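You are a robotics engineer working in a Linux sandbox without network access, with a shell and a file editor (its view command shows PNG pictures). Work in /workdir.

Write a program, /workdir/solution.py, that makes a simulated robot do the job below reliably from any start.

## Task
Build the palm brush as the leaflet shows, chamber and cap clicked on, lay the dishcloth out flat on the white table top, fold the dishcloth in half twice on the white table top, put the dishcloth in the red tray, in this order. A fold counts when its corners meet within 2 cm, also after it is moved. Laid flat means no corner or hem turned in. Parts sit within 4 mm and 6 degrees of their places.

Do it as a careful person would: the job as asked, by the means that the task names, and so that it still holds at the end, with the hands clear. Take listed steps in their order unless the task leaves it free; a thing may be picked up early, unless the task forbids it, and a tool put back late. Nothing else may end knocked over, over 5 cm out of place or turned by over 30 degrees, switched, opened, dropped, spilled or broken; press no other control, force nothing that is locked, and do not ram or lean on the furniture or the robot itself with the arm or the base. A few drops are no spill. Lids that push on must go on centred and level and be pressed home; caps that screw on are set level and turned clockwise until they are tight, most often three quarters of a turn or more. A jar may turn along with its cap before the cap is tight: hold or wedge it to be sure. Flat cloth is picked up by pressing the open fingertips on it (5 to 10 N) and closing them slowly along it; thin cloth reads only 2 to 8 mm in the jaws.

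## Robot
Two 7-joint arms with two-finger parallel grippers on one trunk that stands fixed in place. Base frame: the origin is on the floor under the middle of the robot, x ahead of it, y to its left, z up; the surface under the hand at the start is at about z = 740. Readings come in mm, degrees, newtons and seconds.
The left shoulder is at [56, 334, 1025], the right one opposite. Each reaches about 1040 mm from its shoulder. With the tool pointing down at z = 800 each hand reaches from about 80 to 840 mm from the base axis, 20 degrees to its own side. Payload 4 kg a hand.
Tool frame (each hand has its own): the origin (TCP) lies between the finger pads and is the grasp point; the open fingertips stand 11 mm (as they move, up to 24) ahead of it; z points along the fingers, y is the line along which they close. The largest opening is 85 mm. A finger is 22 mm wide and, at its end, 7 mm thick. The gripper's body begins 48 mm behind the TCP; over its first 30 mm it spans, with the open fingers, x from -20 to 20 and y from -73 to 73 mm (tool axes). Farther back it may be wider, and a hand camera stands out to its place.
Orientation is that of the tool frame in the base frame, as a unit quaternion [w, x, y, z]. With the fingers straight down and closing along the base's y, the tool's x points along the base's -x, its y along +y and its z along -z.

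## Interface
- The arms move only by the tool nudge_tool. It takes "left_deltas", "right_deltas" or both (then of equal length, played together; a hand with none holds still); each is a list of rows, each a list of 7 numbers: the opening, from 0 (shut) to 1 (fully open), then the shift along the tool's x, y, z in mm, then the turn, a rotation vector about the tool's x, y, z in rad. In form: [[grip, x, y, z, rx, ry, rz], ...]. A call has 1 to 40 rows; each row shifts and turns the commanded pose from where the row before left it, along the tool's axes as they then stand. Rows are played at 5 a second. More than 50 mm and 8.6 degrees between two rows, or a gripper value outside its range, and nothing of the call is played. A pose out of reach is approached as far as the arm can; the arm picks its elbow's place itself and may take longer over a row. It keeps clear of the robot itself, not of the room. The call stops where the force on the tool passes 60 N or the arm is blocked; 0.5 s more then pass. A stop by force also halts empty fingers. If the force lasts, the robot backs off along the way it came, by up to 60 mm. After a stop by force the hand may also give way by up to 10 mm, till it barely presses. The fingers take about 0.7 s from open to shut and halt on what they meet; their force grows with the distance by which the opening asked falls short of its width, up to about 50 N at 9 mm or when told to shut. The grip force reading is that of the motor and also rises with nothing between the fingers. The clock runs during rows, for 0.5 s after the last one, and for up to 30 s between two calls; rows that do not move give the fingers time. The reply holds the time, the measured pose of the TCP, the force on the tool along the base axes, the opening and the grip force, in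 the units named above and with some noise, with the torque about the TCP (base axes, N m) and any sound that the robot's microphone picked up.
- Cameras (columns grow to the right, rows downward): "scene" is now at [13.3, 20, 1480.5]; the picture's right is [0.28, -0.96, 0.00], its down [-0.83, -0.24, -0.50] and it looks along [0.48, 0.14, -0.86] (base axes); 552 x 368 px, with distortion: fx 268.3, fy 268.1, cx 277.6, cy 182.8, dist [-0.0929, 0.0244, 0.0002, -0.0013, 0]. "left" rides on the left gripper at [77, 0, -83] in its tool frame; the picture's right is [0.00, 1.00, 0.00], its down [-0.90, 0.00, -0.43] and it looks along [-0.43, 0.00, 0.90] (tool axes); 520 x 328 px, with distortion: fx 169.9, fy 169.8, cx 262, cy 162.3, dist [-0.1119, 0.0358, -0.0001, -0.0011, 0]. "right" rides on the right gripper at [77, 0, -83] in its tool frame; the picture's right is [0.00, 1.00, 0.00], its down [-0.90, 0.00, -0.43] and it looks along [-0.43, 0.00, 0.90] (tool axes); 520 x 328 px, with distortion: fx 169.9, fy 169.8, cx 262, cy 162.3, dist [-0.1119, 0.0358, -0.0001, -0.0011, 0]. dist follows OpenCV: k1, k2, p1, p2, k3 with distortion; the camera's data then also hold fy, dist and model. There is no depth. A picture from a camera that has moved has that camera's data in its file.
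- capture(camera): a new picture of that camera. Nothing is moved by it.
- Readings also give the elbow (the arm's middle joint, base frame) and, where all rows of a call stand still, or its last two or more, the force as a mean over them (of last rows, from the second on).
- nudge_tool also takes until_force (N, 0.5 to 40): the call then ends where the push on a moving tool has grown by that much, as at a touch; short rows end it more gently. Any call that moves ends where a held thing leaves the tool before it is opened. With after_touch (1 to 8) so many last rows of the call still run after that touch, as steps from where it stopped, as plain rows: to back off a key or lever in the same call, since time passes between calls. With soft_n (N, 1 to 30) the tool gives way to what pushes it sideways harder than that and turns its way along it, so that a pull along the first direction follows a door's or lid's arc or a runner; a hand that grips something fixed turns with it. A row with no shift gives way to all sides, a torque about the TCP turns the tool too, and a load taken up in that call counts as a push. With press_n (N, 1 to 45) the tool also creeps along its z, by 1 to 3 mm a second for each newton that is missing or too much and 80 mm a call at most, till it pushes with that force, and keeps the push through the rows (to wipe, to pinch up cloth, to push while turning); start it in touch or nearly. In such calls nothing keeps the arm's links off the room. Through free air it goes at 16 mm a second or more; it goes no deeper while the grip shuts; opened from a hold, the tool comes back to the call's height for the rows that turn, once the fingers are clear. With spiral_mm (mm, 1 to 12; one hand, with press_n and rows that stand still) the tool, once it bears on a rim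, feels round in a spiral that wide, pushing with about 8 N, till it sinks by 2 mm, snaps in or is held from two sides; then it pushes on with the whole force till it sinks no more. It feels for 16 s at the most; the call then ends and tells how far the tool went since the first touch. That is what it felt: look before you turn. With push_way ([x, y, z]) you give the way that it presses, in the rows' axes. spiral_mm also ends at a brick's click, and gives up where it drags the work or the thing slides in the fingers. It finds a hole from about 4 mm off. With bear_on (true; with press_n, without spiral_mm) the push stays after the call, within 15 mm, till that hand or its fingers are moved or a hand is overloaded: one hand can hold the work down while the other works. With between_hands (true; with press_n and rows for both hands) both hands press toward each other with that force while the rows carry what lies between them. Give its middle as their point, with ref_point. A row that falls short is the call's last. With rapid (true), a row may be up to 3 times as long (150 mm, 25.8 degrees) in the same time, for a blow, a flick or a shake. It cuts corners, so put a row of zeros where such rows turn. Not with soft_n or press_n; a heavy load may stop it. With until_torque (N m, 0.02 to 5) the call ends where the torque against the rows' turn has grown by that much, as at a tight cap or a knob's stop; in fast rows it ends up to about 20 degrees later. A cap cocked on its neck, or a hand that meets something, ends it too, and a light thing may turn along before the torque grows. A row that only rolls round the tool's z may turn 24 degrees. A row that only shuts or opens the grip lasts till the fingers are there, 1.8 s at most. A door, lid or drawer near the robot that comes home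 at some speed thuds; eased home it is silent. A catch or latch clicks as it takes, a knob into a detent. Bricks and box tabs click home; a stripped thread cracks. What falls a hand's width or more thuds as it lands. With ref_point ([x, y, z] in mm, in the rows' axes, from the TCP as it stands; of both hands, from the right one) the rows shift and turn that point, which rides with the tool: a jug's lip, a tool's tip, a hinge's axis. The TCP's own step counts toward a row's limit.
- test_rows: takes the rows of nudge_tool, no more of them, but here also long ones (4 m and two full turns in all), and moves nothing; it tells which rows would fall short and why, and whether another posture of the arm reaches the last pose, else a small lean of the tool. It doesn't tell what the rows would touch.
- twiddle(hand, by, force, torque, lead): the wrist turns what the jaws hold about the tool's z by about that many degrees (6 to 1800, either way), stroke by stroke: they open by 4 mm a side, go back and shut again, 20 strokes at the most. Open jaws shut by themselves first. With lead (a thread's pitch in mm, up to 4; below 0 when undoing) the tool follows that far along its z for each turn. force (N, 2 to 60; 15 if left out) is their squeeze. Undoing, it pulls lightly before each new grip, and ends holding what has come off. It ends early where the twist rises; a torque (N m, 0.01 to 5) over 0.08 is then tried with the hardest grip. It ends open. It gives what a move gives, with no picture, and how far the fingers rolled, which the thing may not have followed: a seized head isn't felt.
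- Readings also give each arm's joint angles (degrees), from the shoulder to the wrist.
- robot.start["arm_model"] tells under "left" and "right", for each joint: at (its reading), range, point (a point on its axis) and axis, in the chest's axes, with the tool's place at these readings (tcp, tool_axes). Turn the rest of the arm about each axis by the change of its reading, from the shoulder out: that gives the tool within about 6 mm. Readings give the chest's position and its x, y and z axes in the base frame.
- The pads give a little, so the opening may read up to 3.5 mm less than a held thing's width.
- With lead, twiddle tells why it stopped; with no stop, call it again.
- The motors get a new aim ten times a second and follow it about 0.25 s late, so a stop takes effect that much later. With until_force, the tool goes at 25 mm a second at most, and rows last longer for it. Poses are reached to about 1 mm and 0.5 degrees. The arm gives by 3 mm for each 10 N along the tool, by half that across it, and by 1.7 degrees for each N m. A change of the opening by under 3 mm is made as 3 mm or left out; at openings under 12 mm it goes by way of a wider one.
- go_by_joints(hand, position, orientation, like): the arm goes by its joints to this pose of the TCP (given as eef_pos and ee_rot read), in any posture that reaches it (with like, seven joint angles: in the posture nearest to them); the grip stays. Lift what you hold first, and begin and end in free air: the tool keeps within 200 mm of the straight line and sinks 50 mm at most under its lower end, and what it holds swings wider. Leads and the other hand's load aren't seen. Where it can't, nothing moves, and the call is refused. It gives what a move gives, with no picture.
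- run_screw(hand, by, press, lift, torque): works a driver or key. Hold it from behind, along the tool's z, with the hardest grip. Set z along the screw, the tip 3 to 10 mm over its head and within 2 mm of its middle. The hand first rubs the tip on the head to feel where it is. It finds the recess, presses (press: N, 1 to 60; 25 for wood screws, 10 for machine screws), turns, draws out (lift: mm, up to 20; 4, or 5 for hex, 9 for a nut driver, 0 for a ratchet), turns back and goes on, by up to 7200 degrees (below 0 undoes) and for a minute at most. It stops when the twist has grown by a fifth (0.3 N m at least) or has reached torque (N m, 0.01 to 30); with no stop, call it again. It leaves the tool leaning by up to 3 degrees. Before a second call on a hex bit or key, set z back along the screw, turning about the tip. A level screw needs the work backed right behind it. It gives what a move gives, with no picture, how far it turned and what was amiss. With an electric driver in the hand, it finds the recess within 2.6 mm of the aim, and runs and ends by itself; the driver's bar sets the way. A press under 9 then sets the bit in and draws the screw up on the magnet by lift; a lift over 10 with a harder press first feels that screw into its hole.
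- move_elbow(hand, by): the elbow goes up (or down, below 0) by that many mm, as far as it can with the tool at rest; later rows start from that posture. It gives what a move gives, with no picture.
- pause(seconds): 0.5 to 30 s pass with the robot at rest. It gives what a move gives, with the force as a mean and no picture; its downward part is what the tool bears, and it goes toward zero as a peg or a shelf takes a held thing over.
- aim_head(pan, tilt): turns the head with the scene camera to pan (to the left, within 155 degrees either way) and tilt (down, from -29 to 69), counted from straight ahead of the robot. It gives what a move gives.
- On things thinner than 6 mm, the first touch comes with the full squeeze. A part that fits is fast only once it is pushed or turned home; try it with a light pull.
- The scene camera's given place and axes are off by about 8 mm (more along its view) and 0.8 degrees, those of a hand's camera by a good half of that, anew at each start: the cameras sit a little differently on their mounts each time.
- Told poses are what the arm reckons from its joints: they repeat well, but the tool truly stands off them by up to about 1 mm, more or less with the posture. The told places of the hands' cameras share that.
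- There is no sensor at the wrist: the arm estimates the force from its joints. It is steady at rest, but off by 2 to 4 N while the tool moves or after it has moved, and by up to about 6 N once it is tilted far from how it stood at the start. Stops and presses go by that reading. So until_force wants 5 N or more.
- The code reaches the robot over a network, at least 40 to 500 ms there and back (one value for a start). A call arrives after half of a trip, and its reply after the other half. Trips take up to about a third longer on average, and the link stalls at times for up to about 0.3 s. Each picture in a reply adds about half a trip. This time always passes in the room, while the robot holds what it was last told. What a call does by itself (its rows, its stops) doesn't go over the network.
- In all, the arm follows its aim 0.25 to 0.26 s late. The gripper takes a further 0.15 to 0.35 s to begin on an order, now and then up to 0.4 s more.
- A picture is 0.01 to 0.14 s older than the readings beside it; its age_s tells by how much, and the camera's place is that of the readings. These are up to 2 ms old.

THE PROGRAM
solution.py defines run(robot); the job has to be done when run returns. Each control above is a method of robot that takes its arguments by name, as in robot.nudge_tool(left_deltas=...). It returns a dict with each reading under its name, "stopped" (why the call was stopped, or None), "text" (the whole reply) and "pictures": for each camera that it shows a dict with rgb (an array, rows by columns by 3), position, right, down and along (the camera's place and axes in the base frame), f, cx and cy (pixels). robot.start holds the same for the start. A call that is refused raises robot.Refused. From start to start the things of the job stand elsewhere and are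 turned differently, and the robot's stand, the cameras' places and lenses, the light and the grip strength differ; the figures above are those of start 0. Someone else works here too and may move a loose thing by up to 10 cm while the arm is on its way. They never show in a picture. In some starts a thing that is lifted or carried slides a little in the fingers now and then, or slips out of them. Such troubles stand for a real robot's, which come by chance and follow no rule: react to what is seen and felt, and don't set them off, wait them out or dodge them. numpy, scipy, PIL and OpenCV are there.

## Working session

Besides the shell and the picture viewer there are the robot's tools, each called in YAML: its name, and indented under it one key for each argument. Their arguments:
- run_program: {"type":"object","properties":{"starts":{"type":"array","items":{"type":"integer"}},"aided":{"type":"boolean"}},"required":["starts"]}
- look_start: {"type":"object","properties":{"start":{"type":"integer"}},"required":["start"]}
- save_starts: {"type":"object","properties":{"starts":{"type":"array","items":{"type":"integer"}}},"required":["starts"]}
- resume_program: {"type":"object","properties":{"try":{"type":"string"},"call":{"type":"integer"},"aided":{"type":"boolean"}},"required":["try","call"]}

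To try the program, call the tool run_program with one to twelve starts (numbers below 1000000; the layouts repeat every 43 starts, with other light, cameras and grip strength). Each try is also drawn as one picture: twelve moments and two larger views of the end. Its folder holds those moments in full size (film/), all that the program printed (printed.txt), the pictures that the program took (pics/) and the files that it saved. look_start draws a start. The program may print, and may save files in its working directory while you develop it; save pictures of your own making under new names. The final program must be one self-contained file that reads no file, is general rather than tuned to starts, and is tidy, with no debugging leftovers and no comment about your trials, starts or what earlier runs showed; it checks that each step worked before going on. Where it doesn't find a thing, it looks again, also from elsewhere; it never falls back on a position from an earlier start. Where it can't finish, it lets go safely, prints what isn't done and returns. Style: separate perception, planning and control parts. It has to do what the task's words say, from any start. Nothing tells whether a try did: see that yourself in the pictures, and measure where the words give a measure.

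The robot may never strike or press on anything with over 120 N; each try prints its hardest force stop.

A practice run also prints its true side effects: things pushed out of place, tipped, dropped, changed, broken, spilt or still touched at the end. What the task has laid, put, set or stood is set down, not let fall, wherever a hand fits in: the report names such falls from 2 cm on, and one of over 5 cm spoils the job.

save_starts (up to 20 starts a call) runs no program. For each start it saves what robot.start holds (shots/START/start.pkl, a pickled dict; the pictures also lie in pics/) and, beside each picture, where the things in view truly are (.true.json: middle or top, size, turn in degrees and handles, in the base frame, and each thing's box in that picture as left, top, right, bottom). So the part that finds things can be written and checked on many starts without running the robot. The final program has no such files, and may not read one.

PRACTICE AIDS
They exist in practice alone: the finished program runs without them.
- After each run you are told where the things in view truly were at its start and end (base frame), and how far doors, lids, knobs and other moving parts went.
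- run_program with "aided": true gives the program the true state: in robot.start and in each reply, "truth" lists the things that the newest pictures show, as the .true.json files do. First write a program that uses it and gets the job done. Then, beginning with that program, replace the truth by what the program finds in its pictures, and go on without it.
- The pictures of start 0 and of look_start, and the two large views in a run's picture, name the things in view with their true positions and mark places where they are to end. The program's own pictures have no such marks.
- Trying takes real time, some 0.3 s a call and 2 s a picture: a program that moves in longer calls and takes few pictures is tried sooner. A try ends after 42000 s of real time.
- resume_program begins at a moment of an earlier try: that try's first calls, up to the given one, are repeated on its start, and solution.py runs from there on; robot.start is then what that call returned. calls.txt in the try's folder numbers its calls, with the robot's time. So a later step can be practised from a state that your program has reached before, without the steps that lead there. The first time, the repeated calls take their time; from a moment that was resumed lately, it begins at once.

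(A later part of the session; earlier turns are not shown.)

```bash
cd /workdir && cat f/54_clothplan.py f/30_cloth.py
```

```text
class Bench:
    """The free part of the white table and what stands around it."""

    def __init__(self, table, tray, brush):
        self.table, self.tray = table, tray
        rim = np.vstack([np.linspace(a, b, 30) for a, b in zip(tray.corners, np.roll(tray.corners, 1, axis=0))])
        beside = grid_of((420, table.right - 105), (800, table.right - 24), 20.0).reshape(-1, 2)
        self.columns = np.vstack([at_height(rim, TRAY_RIM_Z), at_height(beside, TABLE_Z + 70),
                                  columns_of(brush, DISH.diameter / 2, TABLE_Z + DISH.height),
                                  columns_of(brush, HEAD.diameter / 2, TABLE_Z + CAP.seat_height + CAP.height)])
        self._nearest = cKDTree(self.columns[:, :2])

    def room(self, points):
        """The least distance from any of these points to an edge of the free table."""
        x, y = points.T
        edges = np.minimum.reduce([x - self.table.front, y - self.table.right, LEAFLET_FOOT + 10 - x])
        return float(np.minimum(edges, self._nearest.query(points)[0]).min())

    def clearance(self, poses):
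        """The least distance from the hands to their surroundings and to each other."""
        gaps = [Obstacles(self.columns, pose.tip[:2]).clearance(pose) for pose in poses.values()]
        if len(poses) == 2:
            (here, radii), (there, others) = map(hand_spheres, poses.values())
            gaps.append((np.linalg.norm(here[:, None] - there, axis=-1) - radii[:, None] - others).min())
        return float(min(gaps))


@dataclass(frozen=True)
class Hold:
    """How the hands carry the cloth between them; line is the heading from the right hand to the left."""

    span: float
    turns: tuple  # each hand's yaw, less the line
    way: int = 1  # the cloth is laid down toward line + 90 * way
    splay: tuple = (0.0, 0.0)  # each wrist's lean away from the other hand

    def forward(self, line):
        return toward(line + 90 * self.way)

    def poses(self, middle, z, line, lean=0.0, width=0.0):
        """Both hands about a middle, their wrists leaning forward, more or less as reach demands."""
        poses = {}
        for hand, turn, splay in zip(HANDS, self.turns, self.splay):
            out = toward(line) * SIDE[hand]
            pose = Pose.at_tip(at_height(middle + out * self.span / 2, z), line + turn,
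                               out * splay + self.forward(line) * lean, width)
            poses[hand] = reaching(hand, pose, self.forward(line) if lean else None)
        return poses


CORNER_INSET, CORNER_WIDTH, CORNER_ROLL = 50.0, 38.0, 0.5
WIDE_HOLD = Hold(CLOTH_SIDE - 24, (0, -180))  # cameras toward each other
CLOSE_HOLD = Hold(110, (180, -360), splay=(4, 0))  # cameras outward


@dataclass(frozen=True)
class Stroke:
    """The way of the fingertips as they lay the cloth down and leave it.

    Its stops are (mm ahead of where they let go, height, forward lean).
    """

    down: tuple
    opening: float
    away: tuple
    covers: tuple  # the laid cloth's extent: behind, ahead and across
    home: tuple  # where its middle lies best for the next step
    lines: tuple


SPREADING = Stroke(((-305, 300, 0), (-290, 272, 0), (-225, 228, 0), (-25, 22, 0), (0, 7, 0)), 35,
                   ((0, 40, 0),), (262, 34, 296), (492, -220), (90,))
FIRST_FOLD = Stroke(((-180, 155, 5), (-150, 132, 8), (-25, 32, 18), (0, 9, 25)), 26,
                    ((20, 22, 25), (20, 70, 10)), (128, 20, 296), (430, -220), (5,))
SECOND_FOLD = Stroke(((-175, 140, 40), (-140, 113, 45), (-25, 34, 48), (0, 15, 48)), 20,
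                     ((30, 35, 45), (30, 60, 30)), (128, 23, 155), (560, -230), (88, 75, 62))
INTO_TRAY = Stroke(((-160, 170, 0), (-135, 122, 0), (-25, 34, 8), (0, 11, 12)), 28,
                   ((12, 30, 12), (16, 60, 5)), (128, 23, 155), (), ())


@dataclass(frozen=True)
class Lay:
    """A stroke placed on the table."""

    hold: Hold
    stroke: Stroke
    centre: np.ndarray  # of the laid cloth
    line: float
    floor: float = TABLE_Z

    @property
    def end(self):
        return self.centre + self.hold.forward(self.line) * (self.stroke.covers[0] - self.stroke.covers[1]) / 2

    def stops(self, stops, width=0.0):
        return [self.hold.poses(self.end + self.hold.forward(self.line) * ahead, self.floor + height,
                                self.line, lean, width) for ahead, height, lean in stops]

    def footprint(self):
        behind, ahead, across = self.stroke.covers
        shares = grid_of((-0.5, -0.5), (0.51, 0.51), 0.1).reshape(-1, 2)
        return self.centre + shares * [behind + ahead, across] @ [self.hold.forward(self.line), toward(self.line)]

    def ease(self, bench):
        """The hands' least clearance on the way, less a charge for leaning more than planned."""
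        stroke = self.stroke
        try:
            stops = self.stops([stroke.down[0]]) + self.stops([stroke.down[-1], stroke.away[0]], stroke.opening)
        except Trouble:
            return -100.0
        strain = max(abs(norm(pose.lean) - stroke.down[-1][2]) for pose in stops[1].values())
        return min(12.0, *(bench.clearance(stop) for stop in stops)) - 0.3 * strain * (stroke is not SPREADING)


def plan_lay(hold, stroke, bench):
    """The best place on the table for a stroke."""
    lays = [Lay(hold, stroke, np.array(stroke.home) + shift, line) for line in stroke.lines
            for shift in grid_of((-45, -210), (76, 1), 15.0).reshape(-1, 2)]
    ranked = sorted(((1.5 * min(bench.room(lay.footprint()), 32) - 0.08 * norm(lay.centre - stroke.home)
                      - 0.3 * abs(lay.centre[0] - stroke.home[0]) * (stroke is SPREADING)
                      - 0.1 * abs(lay.line - stroke.lines[0]), lay) for lay in lays), key=lambda pair: -pair[0])
    best = -math.inf, None
    for merit, lay in ranked:
        if merit + 2 * 12 > best[0]:
            best = max(best, (merit + 2 * lay.ease(bench), lay), key=lambda pair: pair[0])
    return best[1]


def corner_pinches(hand, corner):
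    """The poses that close along a corner's diagonal, with the outer finger on the bare table."""
    out, poses = corner.outward, []
    inset, width = CORNER_INSET, CORNER_WIDTH
    middle = corner.place - out * (inset - width / 2)
    for yaw in (heading(out) + 90, heading(out) - 90):
        pose = Pose.at_tip(at_height(middle, TABLE_Z + 8), unwound(hand, middle, yaw), out * CORNER_ROLL, width)
        if 8 < wrist_turn(hand, middle, pose.yaw) < 335:
            try:
                pitch = reaching(hand, pose, left_of(out)).lean - pose.lean
            except Trouble:
                continue
            tip = pose.tip + at_height(-unit(pitch) * min(6.0, norm(pitch)), 0.2 * norm(pitch))
            poses.append(Pose.at_tip(tip, pose.yaw, pose.lean + pitch, width))
    return poses


def corner_pairs(cloth):
    """Pairs of corners (left, right) to hang the cloth from, best first, each with its merit and way to lay."""
    pairs = []
    for left, right in itertools.permutations(cloth.extremes(), 2):
        across = left.place - right.place
        skew, span = abs(wrap(heading(across) - 90)), norm(across)
        if skew < 65 and 120 < span < CLOTH_SIDE + 25:
            way = -1 if left_of(across) @ (cloth.centre - right.place) > 0 else 1
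            beyond = ((cloth.outline - right.place) @ left_of(unit(across)) * way).max()
            merit = left.quality + right.quality + span / 400 - beyond / 150 - skew / 200 - 0.1 * way
            pairs.append((merit, way, (left, right)))
    return sorted(pairs, key=lambda pair: -pair[0])


def plan_hanging(corners, way, centre, bench):
    """The pinches at two corners and the hold that hangs the cloth from them; None if there is no room."""
    plans = []
    diagonals = [90 + 90 * way - 45 * way * SIDE[hand] for hand in HANDS]
    span = np.clip(norm(corners[0].place - corners[1].place) - 1.2 * CORNER_INSET, 185, 225)
    for pair in itertools.product(*map(corner_pinches, HANDS, corners)):
        yaws = [pose.yaw + wrap(diagonal - heading(corner.outward))
                for pose, corner, diagonal in zip(pair, corners, diagonals)]
        hold, pinches = Hold(span, tuple(yaw - 90 for yaw in yaws), way), dict(zip(HANDS, pair))
        turns = [wrist_turn(hand, [x, centre[1] + SIDE[hand] * 120], yaw) for x in (335, 650) for hand, yaw in zip(HANDS, yaws)]
        gap = min(bench.clearance(pinches), bench.clearance(hold.poses(centre, 1000, 90)))
        if gap > 6 and all(5 < turn < 338 for turn in turns) and max(norm(pose.lean) for pose in pair) < 32:
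            winding = sum(abs(abs(yaw) - 90) for yaw in yaws)
            plans.append((min(gap, 20) - 0.02 * winding, pinches, hold))
    return max(plans, key=lambda plan: plan[0])[1:] if plans else None


def plan_spreading(cloth, bench):
    """The best pair of corners that the hands can take: the pinches, the lay and the corners' quality."""
    middle = plan_lay(WIDE_HOLD, SPREADING, bench).centre
    for _, way, corners in corner_pairs(cloth)[:8]:
        plan = plan_hanging(corners, way, middle, bench)
        if plan:
            return plan[0], plan_lay(plan[1], SPREADING, bench), min(corner.quality for corner in corners)
    return None


def plan_slide(cloth, bench):
    """Where to slide a heap: toward the robot, so that its far corners trail out of it."""
    middle = plan_lay(WIDE_HOLD, SPREADING, bench).centre
    x = np.clip(cloth.centre[0] - 140, max(bench.table.front + 110, 400), 470)
    return np.array([x, min(max(cloth.centre[1], bench.table.right + 190), middle[1])])


def survey_poses(centre, z):
    """Both hands above the cloth, each camera taking in one half of it."""
    return {hand: camera_above(hand, centre + [0, SIDE[hand] * 68], z, SIDE[hand] * 90, 0.0) for hand in HANDS}
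@dataclass(frozen=True)
class Table:
    """The two edges of the white table top that lie near the work."""

    front: float
    right: float


def find_table(view):
    top = TopView(view, TABLE_Z, (120, -780), (640, 0), 3.0)
    white = top.shape(cv2.MORPH_OPEN, (np.hypot(top.red, top.blue) < 0.17) & (top.light > -0.75), 15)
    for patch in top.patches(white & top.seen)[:1]:
        x, y = np.moveaxis(np.where(patch[..., None], top.places, np.inf), -1, 0)
        fronts, rights = x.min(axis=0)[patch.any(axis=0)], y.min(axis=1)[patch.any(axis=1)]
        return Table(float(np.percentile(fronts, 25)), float(np.percentile(rights, 35)))
    return None


@dataclass(frozen=True)
class Corner:
    """A point of the cloth's outline that sticks out."""

    place: np.ndarray
    outward: np.ndarray
    cut: float = math.inf  # how far short of its place the outline stays
    quality: float = 0.0  # 1 for one of the cloth's own corners lying open, 0 for a round fold


class Cloth:
    """The cloth's outline on the table, and its pattern."""

    def __init__(self, outline, whole, blue_at):
        self.outline = outline  # anticlockwise, a point each millimetre
        self.whole = whole  # whether all of it was in view
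        self.blue_at = blue_at
        moments = cv2.moments(outline.astype(np.float32))
        self.area = moments["m00"]
        self.centre = np.array([moments["m10"], moments["m01"]]) / self.area

    def _edge(self, index, first, last):
        """The middle and direction of a stretch of the outline, and how far it strays from straight."""
        points = self.outline[np.arange(index + first, index + last) % len(self.outline)]
        middle = points.mean(axis=0)
        way = np.linalg.svd(points - middle, full_matrices=False)[2][0]
        return middle, way * np.sign(way @ (points[-1] - points[0])), np.abs((points - middle) @ left_of(way)).max()

    def _pattern_match(self, place, first, second):
        """How well the stripes between these two edges agree with those at a corner of the cloth."""
        spots = grid_of((3, 3), (66, 66), 2.0)
        blue = self.blue_at(place + spots @ [first, second]).ravel()
        patterns = [((spots + shift) % STRIPE_PITCH > STRIPE_WIDTH).all(axis=-1).ravel()
                    for shift in itertools.product((-2, 2, STRIPE_WIDTH - 2, STRIPE_WIDTH + 2), repeat=2)]
        return float(np.corrcoef([blue + 1e-6 * spots[..., 0].ravel(), *patterns])[0, 1:].max())

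    def corner_toward(self, direction):
        """The point that lies farthest this way; of a corner, the point where its edges meet."""
        index = int((self.outline @ toward(direction)).argmax())
        for _ in range(3):
            (before, coming, stray), (after, going, other) = self._edge(index, -48, -10), self._edge(index, 11, 49)
            turn = wrap(heading(going) - heading(coming))
            outward = -left_of(toward(heading(coming) + turn / 2))
            if not 50 < turn < 150:
                return Corner(self.outline[index], outward)
            place = before + coming * np.linalg.solve(np.array([coming, going]).T, after - before)[0]
            index = int(np.linalg.norm(self.outline - place, axis=1).argmin())
        point = self.outline[index]
        cut = norm(place - point) * np.sign((place - point) @ outward)
        quality = (ramp(turn, 50, 75) * ramp(cut, 20, 10) * ramp(max(stray, other), 9, 3)
                   * (0.5 + 0.5 * ramp(self._pattern_match(place, -coming, going), 0.3, 0.75)))
        return Corner(place if cut < 11 else point, outward, cut, float(quality))

    def corners(self, line):
        """The four corners of a rectangular cloth, anticlockwise from the one ahead and left of line."""
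        angle = line + wrap(cv2.minAreaRect(self.outline.astype(np.float32))[2] - line, 90)
        return [self.corner_toward(angle + 45 + 90 * k) for k in range(4)]

    def extremes(self):
        """All corners and bulges, at least 30 mm apart."""
        found = []
        for corner in sorted(map(self.corner_toward, range(0, 360, 12)), key=lambda corner: -corner.quality):
            if all(norm(corner.place - other.place) > 30 for other in found):
                found.append(corner)
        return found

    def distance_from(self, other):
        """How far this outline typically lies from another, where it was in view."""
        return float(np.percentile(cKDTree(other.outline).query(self.outline)[0], 40))


def find_cloth(views, table, cell=1.5):
    """The cloth in these pictures, or None. It is deep blue with pale stripes, also along two hems."""
    tops = [TopView(view, TABLE_Z + 1, (table.front - 20, table.right - 20), (880, 360), cell) for view in views]
    top, seen = tops[0], np.any([top.seen for top in tops], axis=0)
    blue = np.min([np.where(top.seen, np.minimum(top.blue - top.red, 3.5 * top.blue), 9) for top in tops], axis=0) * seen
    for patch in top.patches(top.shape(cv2.MORPH_CLOSE, blue > 0.45, 20))[:1]:
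        if patch.sum() * cell ** 2 < 3000:
            break
        near = top.shape(cv2.MORPH_DILATE, patch, 26)
        around = (top.shape(cv2.MORPH_DILATE, patch, 60) & ~near & seen & (np.abs(blue) < 0.13)).astype(np.float32)
        bare = cv2.GaussianBlur(blue * around, (0, 0), 20 / cell) / (cv2.GaussianBlur(around, (0, 0), 20 / cell) + 1e-4)
        pale = top.shape(cv2.MORPH_OPEN, near & (cv2.GaussianBlur(blue, (0, 0), 0.8) - bare > 0.1), 4)
        hems = top.shape(cv2.MORPH_OPEN, top.shape(cv2.MORPH_CLOSE, pale, 30) & ~patch, 6)
        patch = top.shape(cv2.MORPH_CLOSE, patch | hems, 22)
        return Cloth(top.outline(patch), not (top.shape(cv2.MORPH_DILATE, patch, 8) & ~seen).any(),
                     lambda places: top.read(blue, places))
    return None
```

```bash
cd /workdir && cat f/00_head.py f/10_geometry.py f/50_reach.py f/60_control.py f/70_job.py
```

```text
"""Build the palm brush, lay the dishcloth flat, fold it twice and put it in the tray.

The file has five parts: geometry, perception (pictures to measurements), planning
(measurements to poses), control (poses to robot calls) and the job that joins them.
Lengths are in mm, angles in degrees, forces in N; places are in the base frame.
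"""
import itertools
import math
from dataclasses import dataclass, field, replace
from functools import cached_property

import cv2
import numpy as np
from scipy.ndimage import gaussian_filter1d
from scipy.optimize import least_squares
from scipy.spatial import cKDTree
from scipy.spatial.transform import Rotation

HANDS = ("left", "right")
SIDE = {"left": 1, "right": -1}
SHOULDER = {"left": np.array([60.0, 330.0, 1025.0]), "right": np.array([60.0, -330.0, 1025.0])}
WRIST_TO_TCP = 309.5
WRIST_RANGE = (255.0, 722.0)  # usable distances from shoulder to wrist
CAMERA_ON_TOOL = np.array([77.0, 0.0, -83.0])
FULL_OPEN = 85.0
CRUISE_Z = 890.0  # fingertips at this height pass over everything on the table
TABLE_Z = 740.0
WORK_AREA = ((260.0, -520.0), (840.0, 520.0))

TRAY_SIZE = (210.0, 200.0)
TRAY_RIM_Z = TABLE_Z + 28
TRAY_FLOOR_Z = TABLE_Z + 4
CLOTH_SIDE = 296.0
STRIPE_PITCH = CLOTH_SIDE / 6
STRIPE_WIDTH = 10.0
LEAFLET_FOOT = 700.0  # leaflets may stand anywhere beyond this x
LEAFLET_SLOPE = 0.5  # how far a leaflet leans back for each mm of its height


class Trouble(Exception):
    """A step did not go as planned."""
# ======================================================================================
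# Geometry
# ======================================================================================

POINTING_DOWN = np.diag([-1.0, 1.0, -1.0])


def norm(vector):
    return float(np.linalg.norm(vector))


def unit(vector):
    return np.asarray(vector, float) / max(norm(vector), 1e-9)


def heading(vector):
    return math.degrees(math.atan2(vector[1], vector[0]))


def toward(degrees):
    return np.array([math.cos(math.radians(degrees)), math.sin(math.radians(degrees))])


def left_of(vector):
    return np.array([-vector[1], vector[0]])


def wrap(degrees, period=360.0):
    return (degrees + period / 2) % period - period / 2


def at_height(xy, z):
    """Points of the plane, one or many, raised to height z."""
    xy = np.asarray(xy, float)[..., :2]
    return np.concatenate([xy, np.broadcast_to(z, xy.shape[:-1])[..., None]], axis=-1)


def grid_of(low, high, cell):
    """Evenly spaced points of a rectangle, x along the rows."""
    return np.stack(np.meshgrid(np.arange(low[0], high[0], cell), np.arange(low[1], high[1], cell),
                                indexing="ij"), axis=-1).astype(float)


def turning(rotation_vector):
    return cv2.Rodrigues(np.radians(np.asarray(rotation_vector, float)))[0]


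def finger_reach(width):
    """How far the fingertips stand ahead of the TCP at this opening."""
    return math.sqrt(57.15 ** 2 - (width / 2 - 5.8) ** 2) - 33.05


@dataclass(frozen=True)
class Pose:
    """A hand's place and opening.

    The hand is turned by yaw about the vertical (not wrapped, since the wrist cannot spin
    freely; at 0 its camera is on the robot's side), then its wrist leans along the
    horizontal vector lean, whose length is the angle.
    """

    tcp: np.ndarray
    yaw: float
    lean: np.ndarray = field(default_factory=lambda: np.zeros(2))
    width: float = 0.0

    @cached_property
    def axes(self):
        return turning([*left_of(self.lean), 0]) @ turning([0, 0, self.yaw]) @ POINTING_DOWN

    @property
    def tip(self):
        return self.tcp + self.axes[:, 2] * finger_reach(self.width)

    @property
    def wrist(self):
        return self.tcp - self.axes[:, 2] * WRIST_TO_TCP

    @staticmethod
    def at_tip(tip, yaw, lean=(0, 0), width=0.0):
        """The pose whose fingertips are centred on tip."""
        pose = Pose(np.asarray(tip, float), yaw, np.asarray(lean, float), width)
        return pose.shifted(-pose.axes[:, 2] * finger_reach(width))

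    def shifted(self, shift):
        return replace(self, tcp=self.tcp + shift)

    def raised(self, rise):
        return self.shifted([0, 0, rise])

    def tip_at(self, z):
        return self.raised(z - self.tip[2])

    def opened(self, width):
        """The same place for the TCP, at another opening."""
        return replace(self, width=width)

    def spread(self, width):
        """The same place for the fingertips, at another opening."""
        return Pose.at_tip(self.tip, self.yaw, self.lean, width)

    def blend(self, other, share):
        def mix(a, b):
            return a + (b - a) * share
        return Pose(mix(self.tcp, other.tcp), mix(self.yaw, other.yaw),
                    mix(self.lean, other.lean), mix(self.width, other.width))


def wrist_turn(hand, place, yaw):
    """How far this yaw winds the wrist from its stop: from 0 to about 345 degrees."""
    return SIDE[hand] * (yaw - heading(np.asarray(place)[:2] - SHOULDER[hand][:2]))


def unwound(hand, place, yaw):
    """The value of this yaw that the hand's wrist can take at this place."""
    turn = wrist_turn(hand, place, yaw)
    return yaw + SIDE[hand] * ((turn + 10) % 360 - 10 - turn)


def tool_axes(reading, hand):
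    w, x, y, z = reading[hand + "_ee_rot"]
    return Rotation.from_quat([x, y, z, w]).as_matrix()
# ======================================================================================
# Planning
# ======================================================================================

def within_reach(hand, pose):
    distance = norm(pose.wrist - SHOULDER[hand])
    return WRIST_RANGE[0] <= distance <= WRIST_RANGE[1]


def reaching(hand, pose, along=None):
    """The pose, leant about the fingertips as little as reach demands.

    It leans either way along the given line, or else along the line to the hand's shoulder.
    """
    along = unit(SHOULDER[hand][:2] - pose.tcp[:2]) if along is None else along
    tip = pose.tip
    for angle in sorted(range(-60, 61), key=abs):
        leant = Pose.at_tip(tip, pose.yaw, pose.lean + along * angle, pose.width)
        if within_reach(hand, leant) and norm(leant.lean) < 62:
            return leant
    raise Trouble(f"the {hand} hand cannot reach there")


def usable_yaws(hand, place, step=15):
    """The yaws that the hand's wrist can take at a place."""
    bearing = heading(np.asarray(place)[:2] - SHOULDER[hand][:2])
    return [bearing + SIDE[hand] * turn for turn in range(15, 321, step)]


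def nearer_hand(place):
    return min(HANDS, key=lambda hand: norm(place[:2] - SHOULDER[hand][:2]))


def parked(hand):
    """Out to the side, where the hand hides nothing from the head's camera."""
    return Pose.at_tip([390, SIDE[hand] * 600, 1030], SIDE[hand] * 150, width=FULL_OPEN)


def camera_above(hand, place, tip_z, yaw, width):
    """The pose that holds the hand's camera straight above a place."""
    pose = Pose.at_tip(at_height(place + toward(yaw) * CAMERA_ON_TOOL[0], tip_z), yaw, width=width)
    for _ in range(3):
        pose = reaching(hand, Pose.at_tip(pose.tip, yaw, width=width))
        pose = pose.shifted(at_height(place - (pose.tcp + pose.axes @ CAMERA_ON_TOOL)[:2], 0.0))
    return reaching(hand, pose)


def hand_spheres(pose):
    """Spheres that cover the hand: their centres and radii."""
    half, tip = pose.width / 2, finger_reach(pose.width)
    spheres = [[*CAMERA_ON_TOOL + [0, 0, -12], 32], [0, 0, -100, 42], [0, 0, -160, 46], [0, 0, -60, 24]]
    for side in (-1, 1):
        spheres += [[x, side * (half + 4), tip - 5, 5] for x in (-6, 6)]
        spheres += [[0, side * (half + 5), tip - 22, 11], [0, side * (half + 15), tip - 45, 14],
                    [0, side * (48 + 0.26 * half), -52, 16]]
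    spheres = np.array(spheres, float)
    return pose.tcp + spheres[:, :3] @ pose.axes.T, spheres[:, 3]


class Obstacles:
    """Upright columns (x, y, top), and the leaflets, which lean back behind whatever is farthest."""

    def __init__(self, columns, target):
        columns = np.asarray(columns, float).reshape(-1, 3)
        self.columns = columns[np.linalg.norm(columns[:, :2] - target, axis=1) < 330]
        self.leaflet_foot = max(LEAFLET_FOOT, target[0] + 45)

    def clearance(self, pose):
        """The least distance from the hand to an obstacle, 40 mm at most."""
        centres, radii = hand_spheres(pose)
        behind = self.leaflet_foot + LEAFLET_SLOPE * (centres[:, 2] - TABLE_Z) - centres[:, 0]
        gaps = behind / math.hypot(1, LEAFLET_SLOPE)
        if len(self.columns):
            offsets = centres[:, None] - self.columns
            offsets[..., 2] = np.maximum(offsets[..., 2], 0)
            gaps = np.minimum(gaps, np.linalg.norm(offsets, axis=-1).min(axis=1))
        return min(40.0, float((gaps - radii).min()))


def plan_view(hand, place, tip_z, yaw, width, obstacles):
    """A clear pose for looking straight down at a place, with about this yaw if possible."""
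    poses = [camera_above(hand, place, tip_z, other, width) for other in [yaw, *usable_yaws(hand, place, 30)]]
    poses = [pose for pose in poses if 5 < wrist_turn(hand, pose.tcp, pose.yaw) < 330]
    return max(poses, key=lambda pose: min(obstacles.clearance(pose), 15)
               - 0.02 * abs(pose.yaw - yaw) - 0.4 * norm(pose.lean))
# ======================================================================================
# Control
# ======================================================================================

class Arms:
    """Moves the two hands along straight lines and keeps the latest readings."""

    def __init__(self, robot):
        self.robot = robot
        self.reading = dict(robot.start)
        self.asked_width = {hand: min(self.width(hand), FULL_OPEN) for hand in HANDS}
        self.mount_error = {camera: np.zeros(6) for camera in (*HANDS, "scene")}
        self.calls = self.snaps = 0

    def call(self, control, **arguments):
        reply = getattr(self.robot, control)(**arguments)
        self.reading.update(reply)
        self.calls += 1
        self.snaps += sum(line.startswith("heard") and ("snap" in line or "click" in line)
                          for line in reply["text"].splitlines())
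        return reply

    # Readings

    def width(self, hand):
        return self.reading[hand + "_grip_width"]

    def squeeze(self, hand):
        return self.reading[hand + "_grasp_force"]

    def force(self, hand):
        return np.array(self.reading[hand + "_wrist_force"], float)

    def pose(self, hand):
        axes = tool_axes(self.reading, hand)
        lean = unit(-axes[:2, 2]) * math.degrees(math.acos(min(1.0, -axes[2, 2])))
        upright = turning([*left_of(lean), 0]).T @ axes
        tcp, yaw = np.array(self.reading[hand + "_eef_pos"], float), heading(upright[:2, 1]) - 90
        missing = 180 - self.reading[hand + "_joint angles"][6] - wrist_turn(hand, tcp, yaw)
        return Pose(tcp, yaw + SIDE[hand] * 360 * round(missing / 360), lean, self.asked_width[hand])

    def look(self, camera):
        reply = self.call("capture", camera=camera)
        tool = None if camera == "scene" else self.pose(camera).opened(self.width(camera))
        return View(reply["pictures"][camera], self.mount_error[camera], tool)

    # Moves

    @staticmethod
    def _row(before, after):
        shift = before.axes.T @ (after.tcp - before.tcp)
        turn = Rotation.from_matrix(before.axes.T @ after.axes).as_rotvec()
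        return [float(x) for x in (np.clip(after.width / FULL_OPEN, 0, 1), *shift, *turn)]

    def _steps(self, way, step, turn):
        """Cut a way, a list of {hand: pose}, into the poses of single rows."""
        now = {hand: self.pose(hand) for hand in HANDS if any(hand in stop for stop in way)}
        steps = [now]
        for stop in way:
            goal = {**now, **stop}
            count = 1
            for hand in now:
                a, b = now[hand], goal[hand]
                angle = math.hypot(b.yaw - a.yaw, norm(b.lean - a.lean))
                count = max(count, math.ceil(norm(b.tcp - a.tcp) / step), math.ceil(angle / turn))
            steps += [{hand: now[hand].blend(goal[hand], (i + 1) / count) for hand in now}
                      for i in range(count)]
            now = goal
        return steps

    def _rows(self, steps):
        return {hand + "_deltas": [self._row(a[hand], b[hand]) for a, b in zip(steps, steps[1:])]
                for hand in steps[0]}

    def _play(self, steps, **options):
        """Play the steps; return the reason if they were cut short."""
        for first in range(0, len(steps) - 1, 40):
            part = steps[first:first + 41]
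            self.call("nudge_tool", **self._rows(part), **options)
            self.asked_width.update({hand: pose.width for hand, pose in part[-1].items()})
            if self.reading["stopped"]:
                return self.reading["stopped"]
            if "out of reach" in self.reading["text"]:
                return "out of reach"
        return None

    def _distance(self, hand, pose):
        """How far the hand is from a pose; a degree counts like a millimetre."""
        turn = Rotation.from_matrix(tool_axes(self.reading, hand).T @ pose.axes).magnitude()
        return norm(pose.tcp - self.reading[hand + "_eef_pos"]) + math.degrees(turn)

    def move(self, *way, step=30.0, turn=6.0, within=8.0, **options):
        """Go through the stops of a way. Raise Trouble if the hands do not arrive."""
        steps = self._steps(way, step, turn)
        reason = self._play(steps, **options)
        if reason and "left the tool" in reason and len(way) == 1:
            reason = self._play(self._steps(way, step, turn), **options)
        if reason and any(self._distance(hand, pose) > within for hand, pose in steps[-1].items()):
            raise Trouble(f"a move ended early ({reason})")

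    def travel(self, *way):
        """Move quickly through free air."""
        self.move(*way, step=46.0, turn=8.0)

    def settle(self, goal, step=15.0):
        """Move, then take out what error is left."""
        self.move(goal, step=step)
        if any(norm(self.pose(hand).tcp - pose.tcp) > 0.6 for hand, pose in goal.items()):
            self.move(goal)

    def fly(self, goal, over=CRUISE_Z):
        """Go up until the fingertips are at height over, across, and down to the goal."""
        def high(hand, pose):
            return reaching(hand, pose.tip_at(max(pose.tip[2], over)))
        way = [{hand: high(hand, self.pose(hand)) for hand in goal},
               {hand: high(hand, pose) for hand, pose in goal.items()}, goal]
        self.travel(*way)

    def rise(self, hands, by):
        self.move({hand: reaching(hand, self.pose(hand).raised(by)) for hand in hands}, step=15.0)

    def park(self):
        goal = {hand: parked(hand) for hand in HANDS
                if self._distance(hand, parked(hand)) > 10}
        if goal:
            self.fly(goal)
        for hand in goal:
            if abs(self.reading[hand + "_joint angles"][2]) > 48:
                self.straighten(hand)

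    def straighten(self, hand):
        """Bring the elbow back above the line from shoulder to wrist; for a hand in free air."""
        pose = self.pose(hand)
        bearing = heading(pose.tcp[:2] - SHOULDER[hand][:2])
        joints = [-SIDE[hand] * bearing, 20, 0, 90, 0, 70, 180 - wrist_turn(hand, pose.tcp, pose.yaw)]
        x, y, z, w = Rotation.from_matrix(pose.axes).as_quat()
        try:
            self.call("go_by_joints", hand=hand, position=pose.tcp.tolist(),
                      orientation=[w, x, y, z], like=joints)
        except self.robot.Refused:
            pass

    # Fingers and forces

    def holds(self, hand):
        return self.asked_width[hand] < self.width(hand) - 0.8 and self.squeeze(hand) > 5

    def set_width(self, hands, width):
        self.move({hand: self.pose(hand).opened(width) for hand in hands})

    def press(self, hands, force, widths, shifts=None):
        """Push along the fingers with this force while they go through these openings.

        With shifts, each hand slides that far over the table from the fourth row on.
        """
        rows = {}
        for hand in hands:
            step = self.pose(hand).axes.T @ at_height(shifts[hand], 0.0) / (len(widths) - 3) if shifts else np.zeros(3)
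            rows[hand + "_deltas"] = [[float(width) / FULL_OPEN, *(step * (row >= 3)).tolist(), 0, 0, 0]
                                      for row, width in enumerate(widths)]
        self.call("nudge_tool", **rows, press_n=force)
        self.asked_width.update({hand: float(widths[-1]) for hand in hands})

    def press_down(self, hand, force, rows, shift=(0, 0)):
        """Push straight down, however the hand leans, while shifting it a little."""
        axes = self.pose(hand).axes
        step = axes.T @ at_height(shift, 0.0) / 3
        grip = self.asked_width[hand] / FULL_OPEN
        deltas = [[grip, *(step * (row < 3)).tolist(), 0, 0, 0] for row in range(rows)]
        self.call("nudge_tool", **{hand + "_deltas": deltas}, press_n=force, push_way=(-axes[2]).tolist())

    def push_until_snap(self, hand):
        """Push down harder and harder, making up for the arm's outward give, then ease off."""
        give = unit(self.pose(hand).tcp[:2] - SHOULDER[hand][:2]) * 0.13
        snaps, pushed = self.snaps, 0.0
        for force in (8, 18, 27, 36, 45):
            if self.snaps == snaps:
                self.press_down(hand, force, 7, -give * (force - pushed))
                report(f"  push {force} {self.pose(hand).tip} {self.force(hand)}")
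                pushed = force
        if self.snaps == snaps:
            self.move({hand: self.pose(hand).raised(-3)}, step=1.0)
        self.move({hand: self.pose(hand).shifted(at_height(give * pushed, 0.3 * pushed + 2))}, step=4.0)
# ======================================================================================
# The job
# ======================================================================================

def report(text):
    print(text)


def persist(what, step, tries, recover):
    """Do a step, recovering and starting it anew when it goes wrong."""
    for _ in range(tries):
        try:
            return step()
        except Trouble as trouble:
            report(f"{what}: {trouble}")
            recover()
    raise Trouble(f"could not {what}")


class Lookout:
    """Takes the pictures that tell where things are."""

    def __init__(self, arms):
        self.arms = arms
        self.last = None  # the latest overview and the count of calls when it was taken
        arms.park()
        arms.call("aim_head", pan=0, tilt=56)

    def overview(self):
        """The whole table from the head, with both hands out of the way."""
        if self.last is None or self.last[1] != self.arms.calls:
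            self.arms.park()
            self.last = self.arms.look("scene"), self.arms.calls
        return self.last[0]

    def from_high(self, hand, place):
        """A picture straight down at a place, from above the leaflets' tops."""
        yaw = heading(place - SHOULDER[hand][:2]) + SIDE[hand] * 170
        self.arms.fly({hand: camera_above(hand, place, 1020, yaw, FULL_OPEN)})
        return self.arms.look(hand)

    def search(self, find, what):
        """Find something from the head or, failing that, with each hand from high above."""
        found = find(self.overview())
        for hand in HANDS:
            for place in ([620, SIDE[hand] * 120], [400, SIDE[hand] * 250]):
                if found is None:
                    found = find(self.from_high(hand, np.array(place, float)))
                    self.arms.park()
        if found is None:
            raise Trouble(f"the {what} is not to be seen")
        return found

    def locate(self, part, base, avoid=()):
        """The rough place of a part. A second look tells a far one from its drawing on a leaflet."""
        avoid = list(avoid)
        for _ in range(4):
            place = self.search(lambda view: find_part(view, part, base=base, avoid=avoid), part.name)
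            if place[0] < LEAFLET_FOOT + 40:
                return place
            view = self.from_high(nearer_hand(place), place - [40, 0])
            if find_part(view, part, (place - 14, place + 14), base) is not None:
                return place
            avoid.append(place)
        raise Trouble(f"the {part.name} is not to be seen")

    def calibrate(self, hand):
        """Learn how the hand's camera sits on its mount from four pictures of the tray."""
        rough, views = self.search(find_tray, "tray"), []
        for turn, z in ((45, 990), (135, 900), (225, 900), (315, 990)):
            yaw = heading(rough.centre - SHOULDER[hand][:2]) + SIDE[hand] * turn
            self.arms.fly({hand: camera_above(hand, rough.centre - toward(yaw) * 45, z, yaw, FULL_OPEN)})
            views.append(self.arms.look(hand))
        tray, error, misfit = fit_tray(views, rough, calibrate=True)
        if misfit > 1.2:
            raise Trouble("the pictures of the tray do not agree")
        self.arms.mount_error[hand] = error
        view = self.overview()
        rough = find_tray(view)
        if rough is not None and norm(tray.centre - rough.centre) < 30:
            self.arms.mount_error["scene"][:3] += at_height(tray.centre - rough.centre, 0.0) @ view.told_axes
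            self.last = None
```

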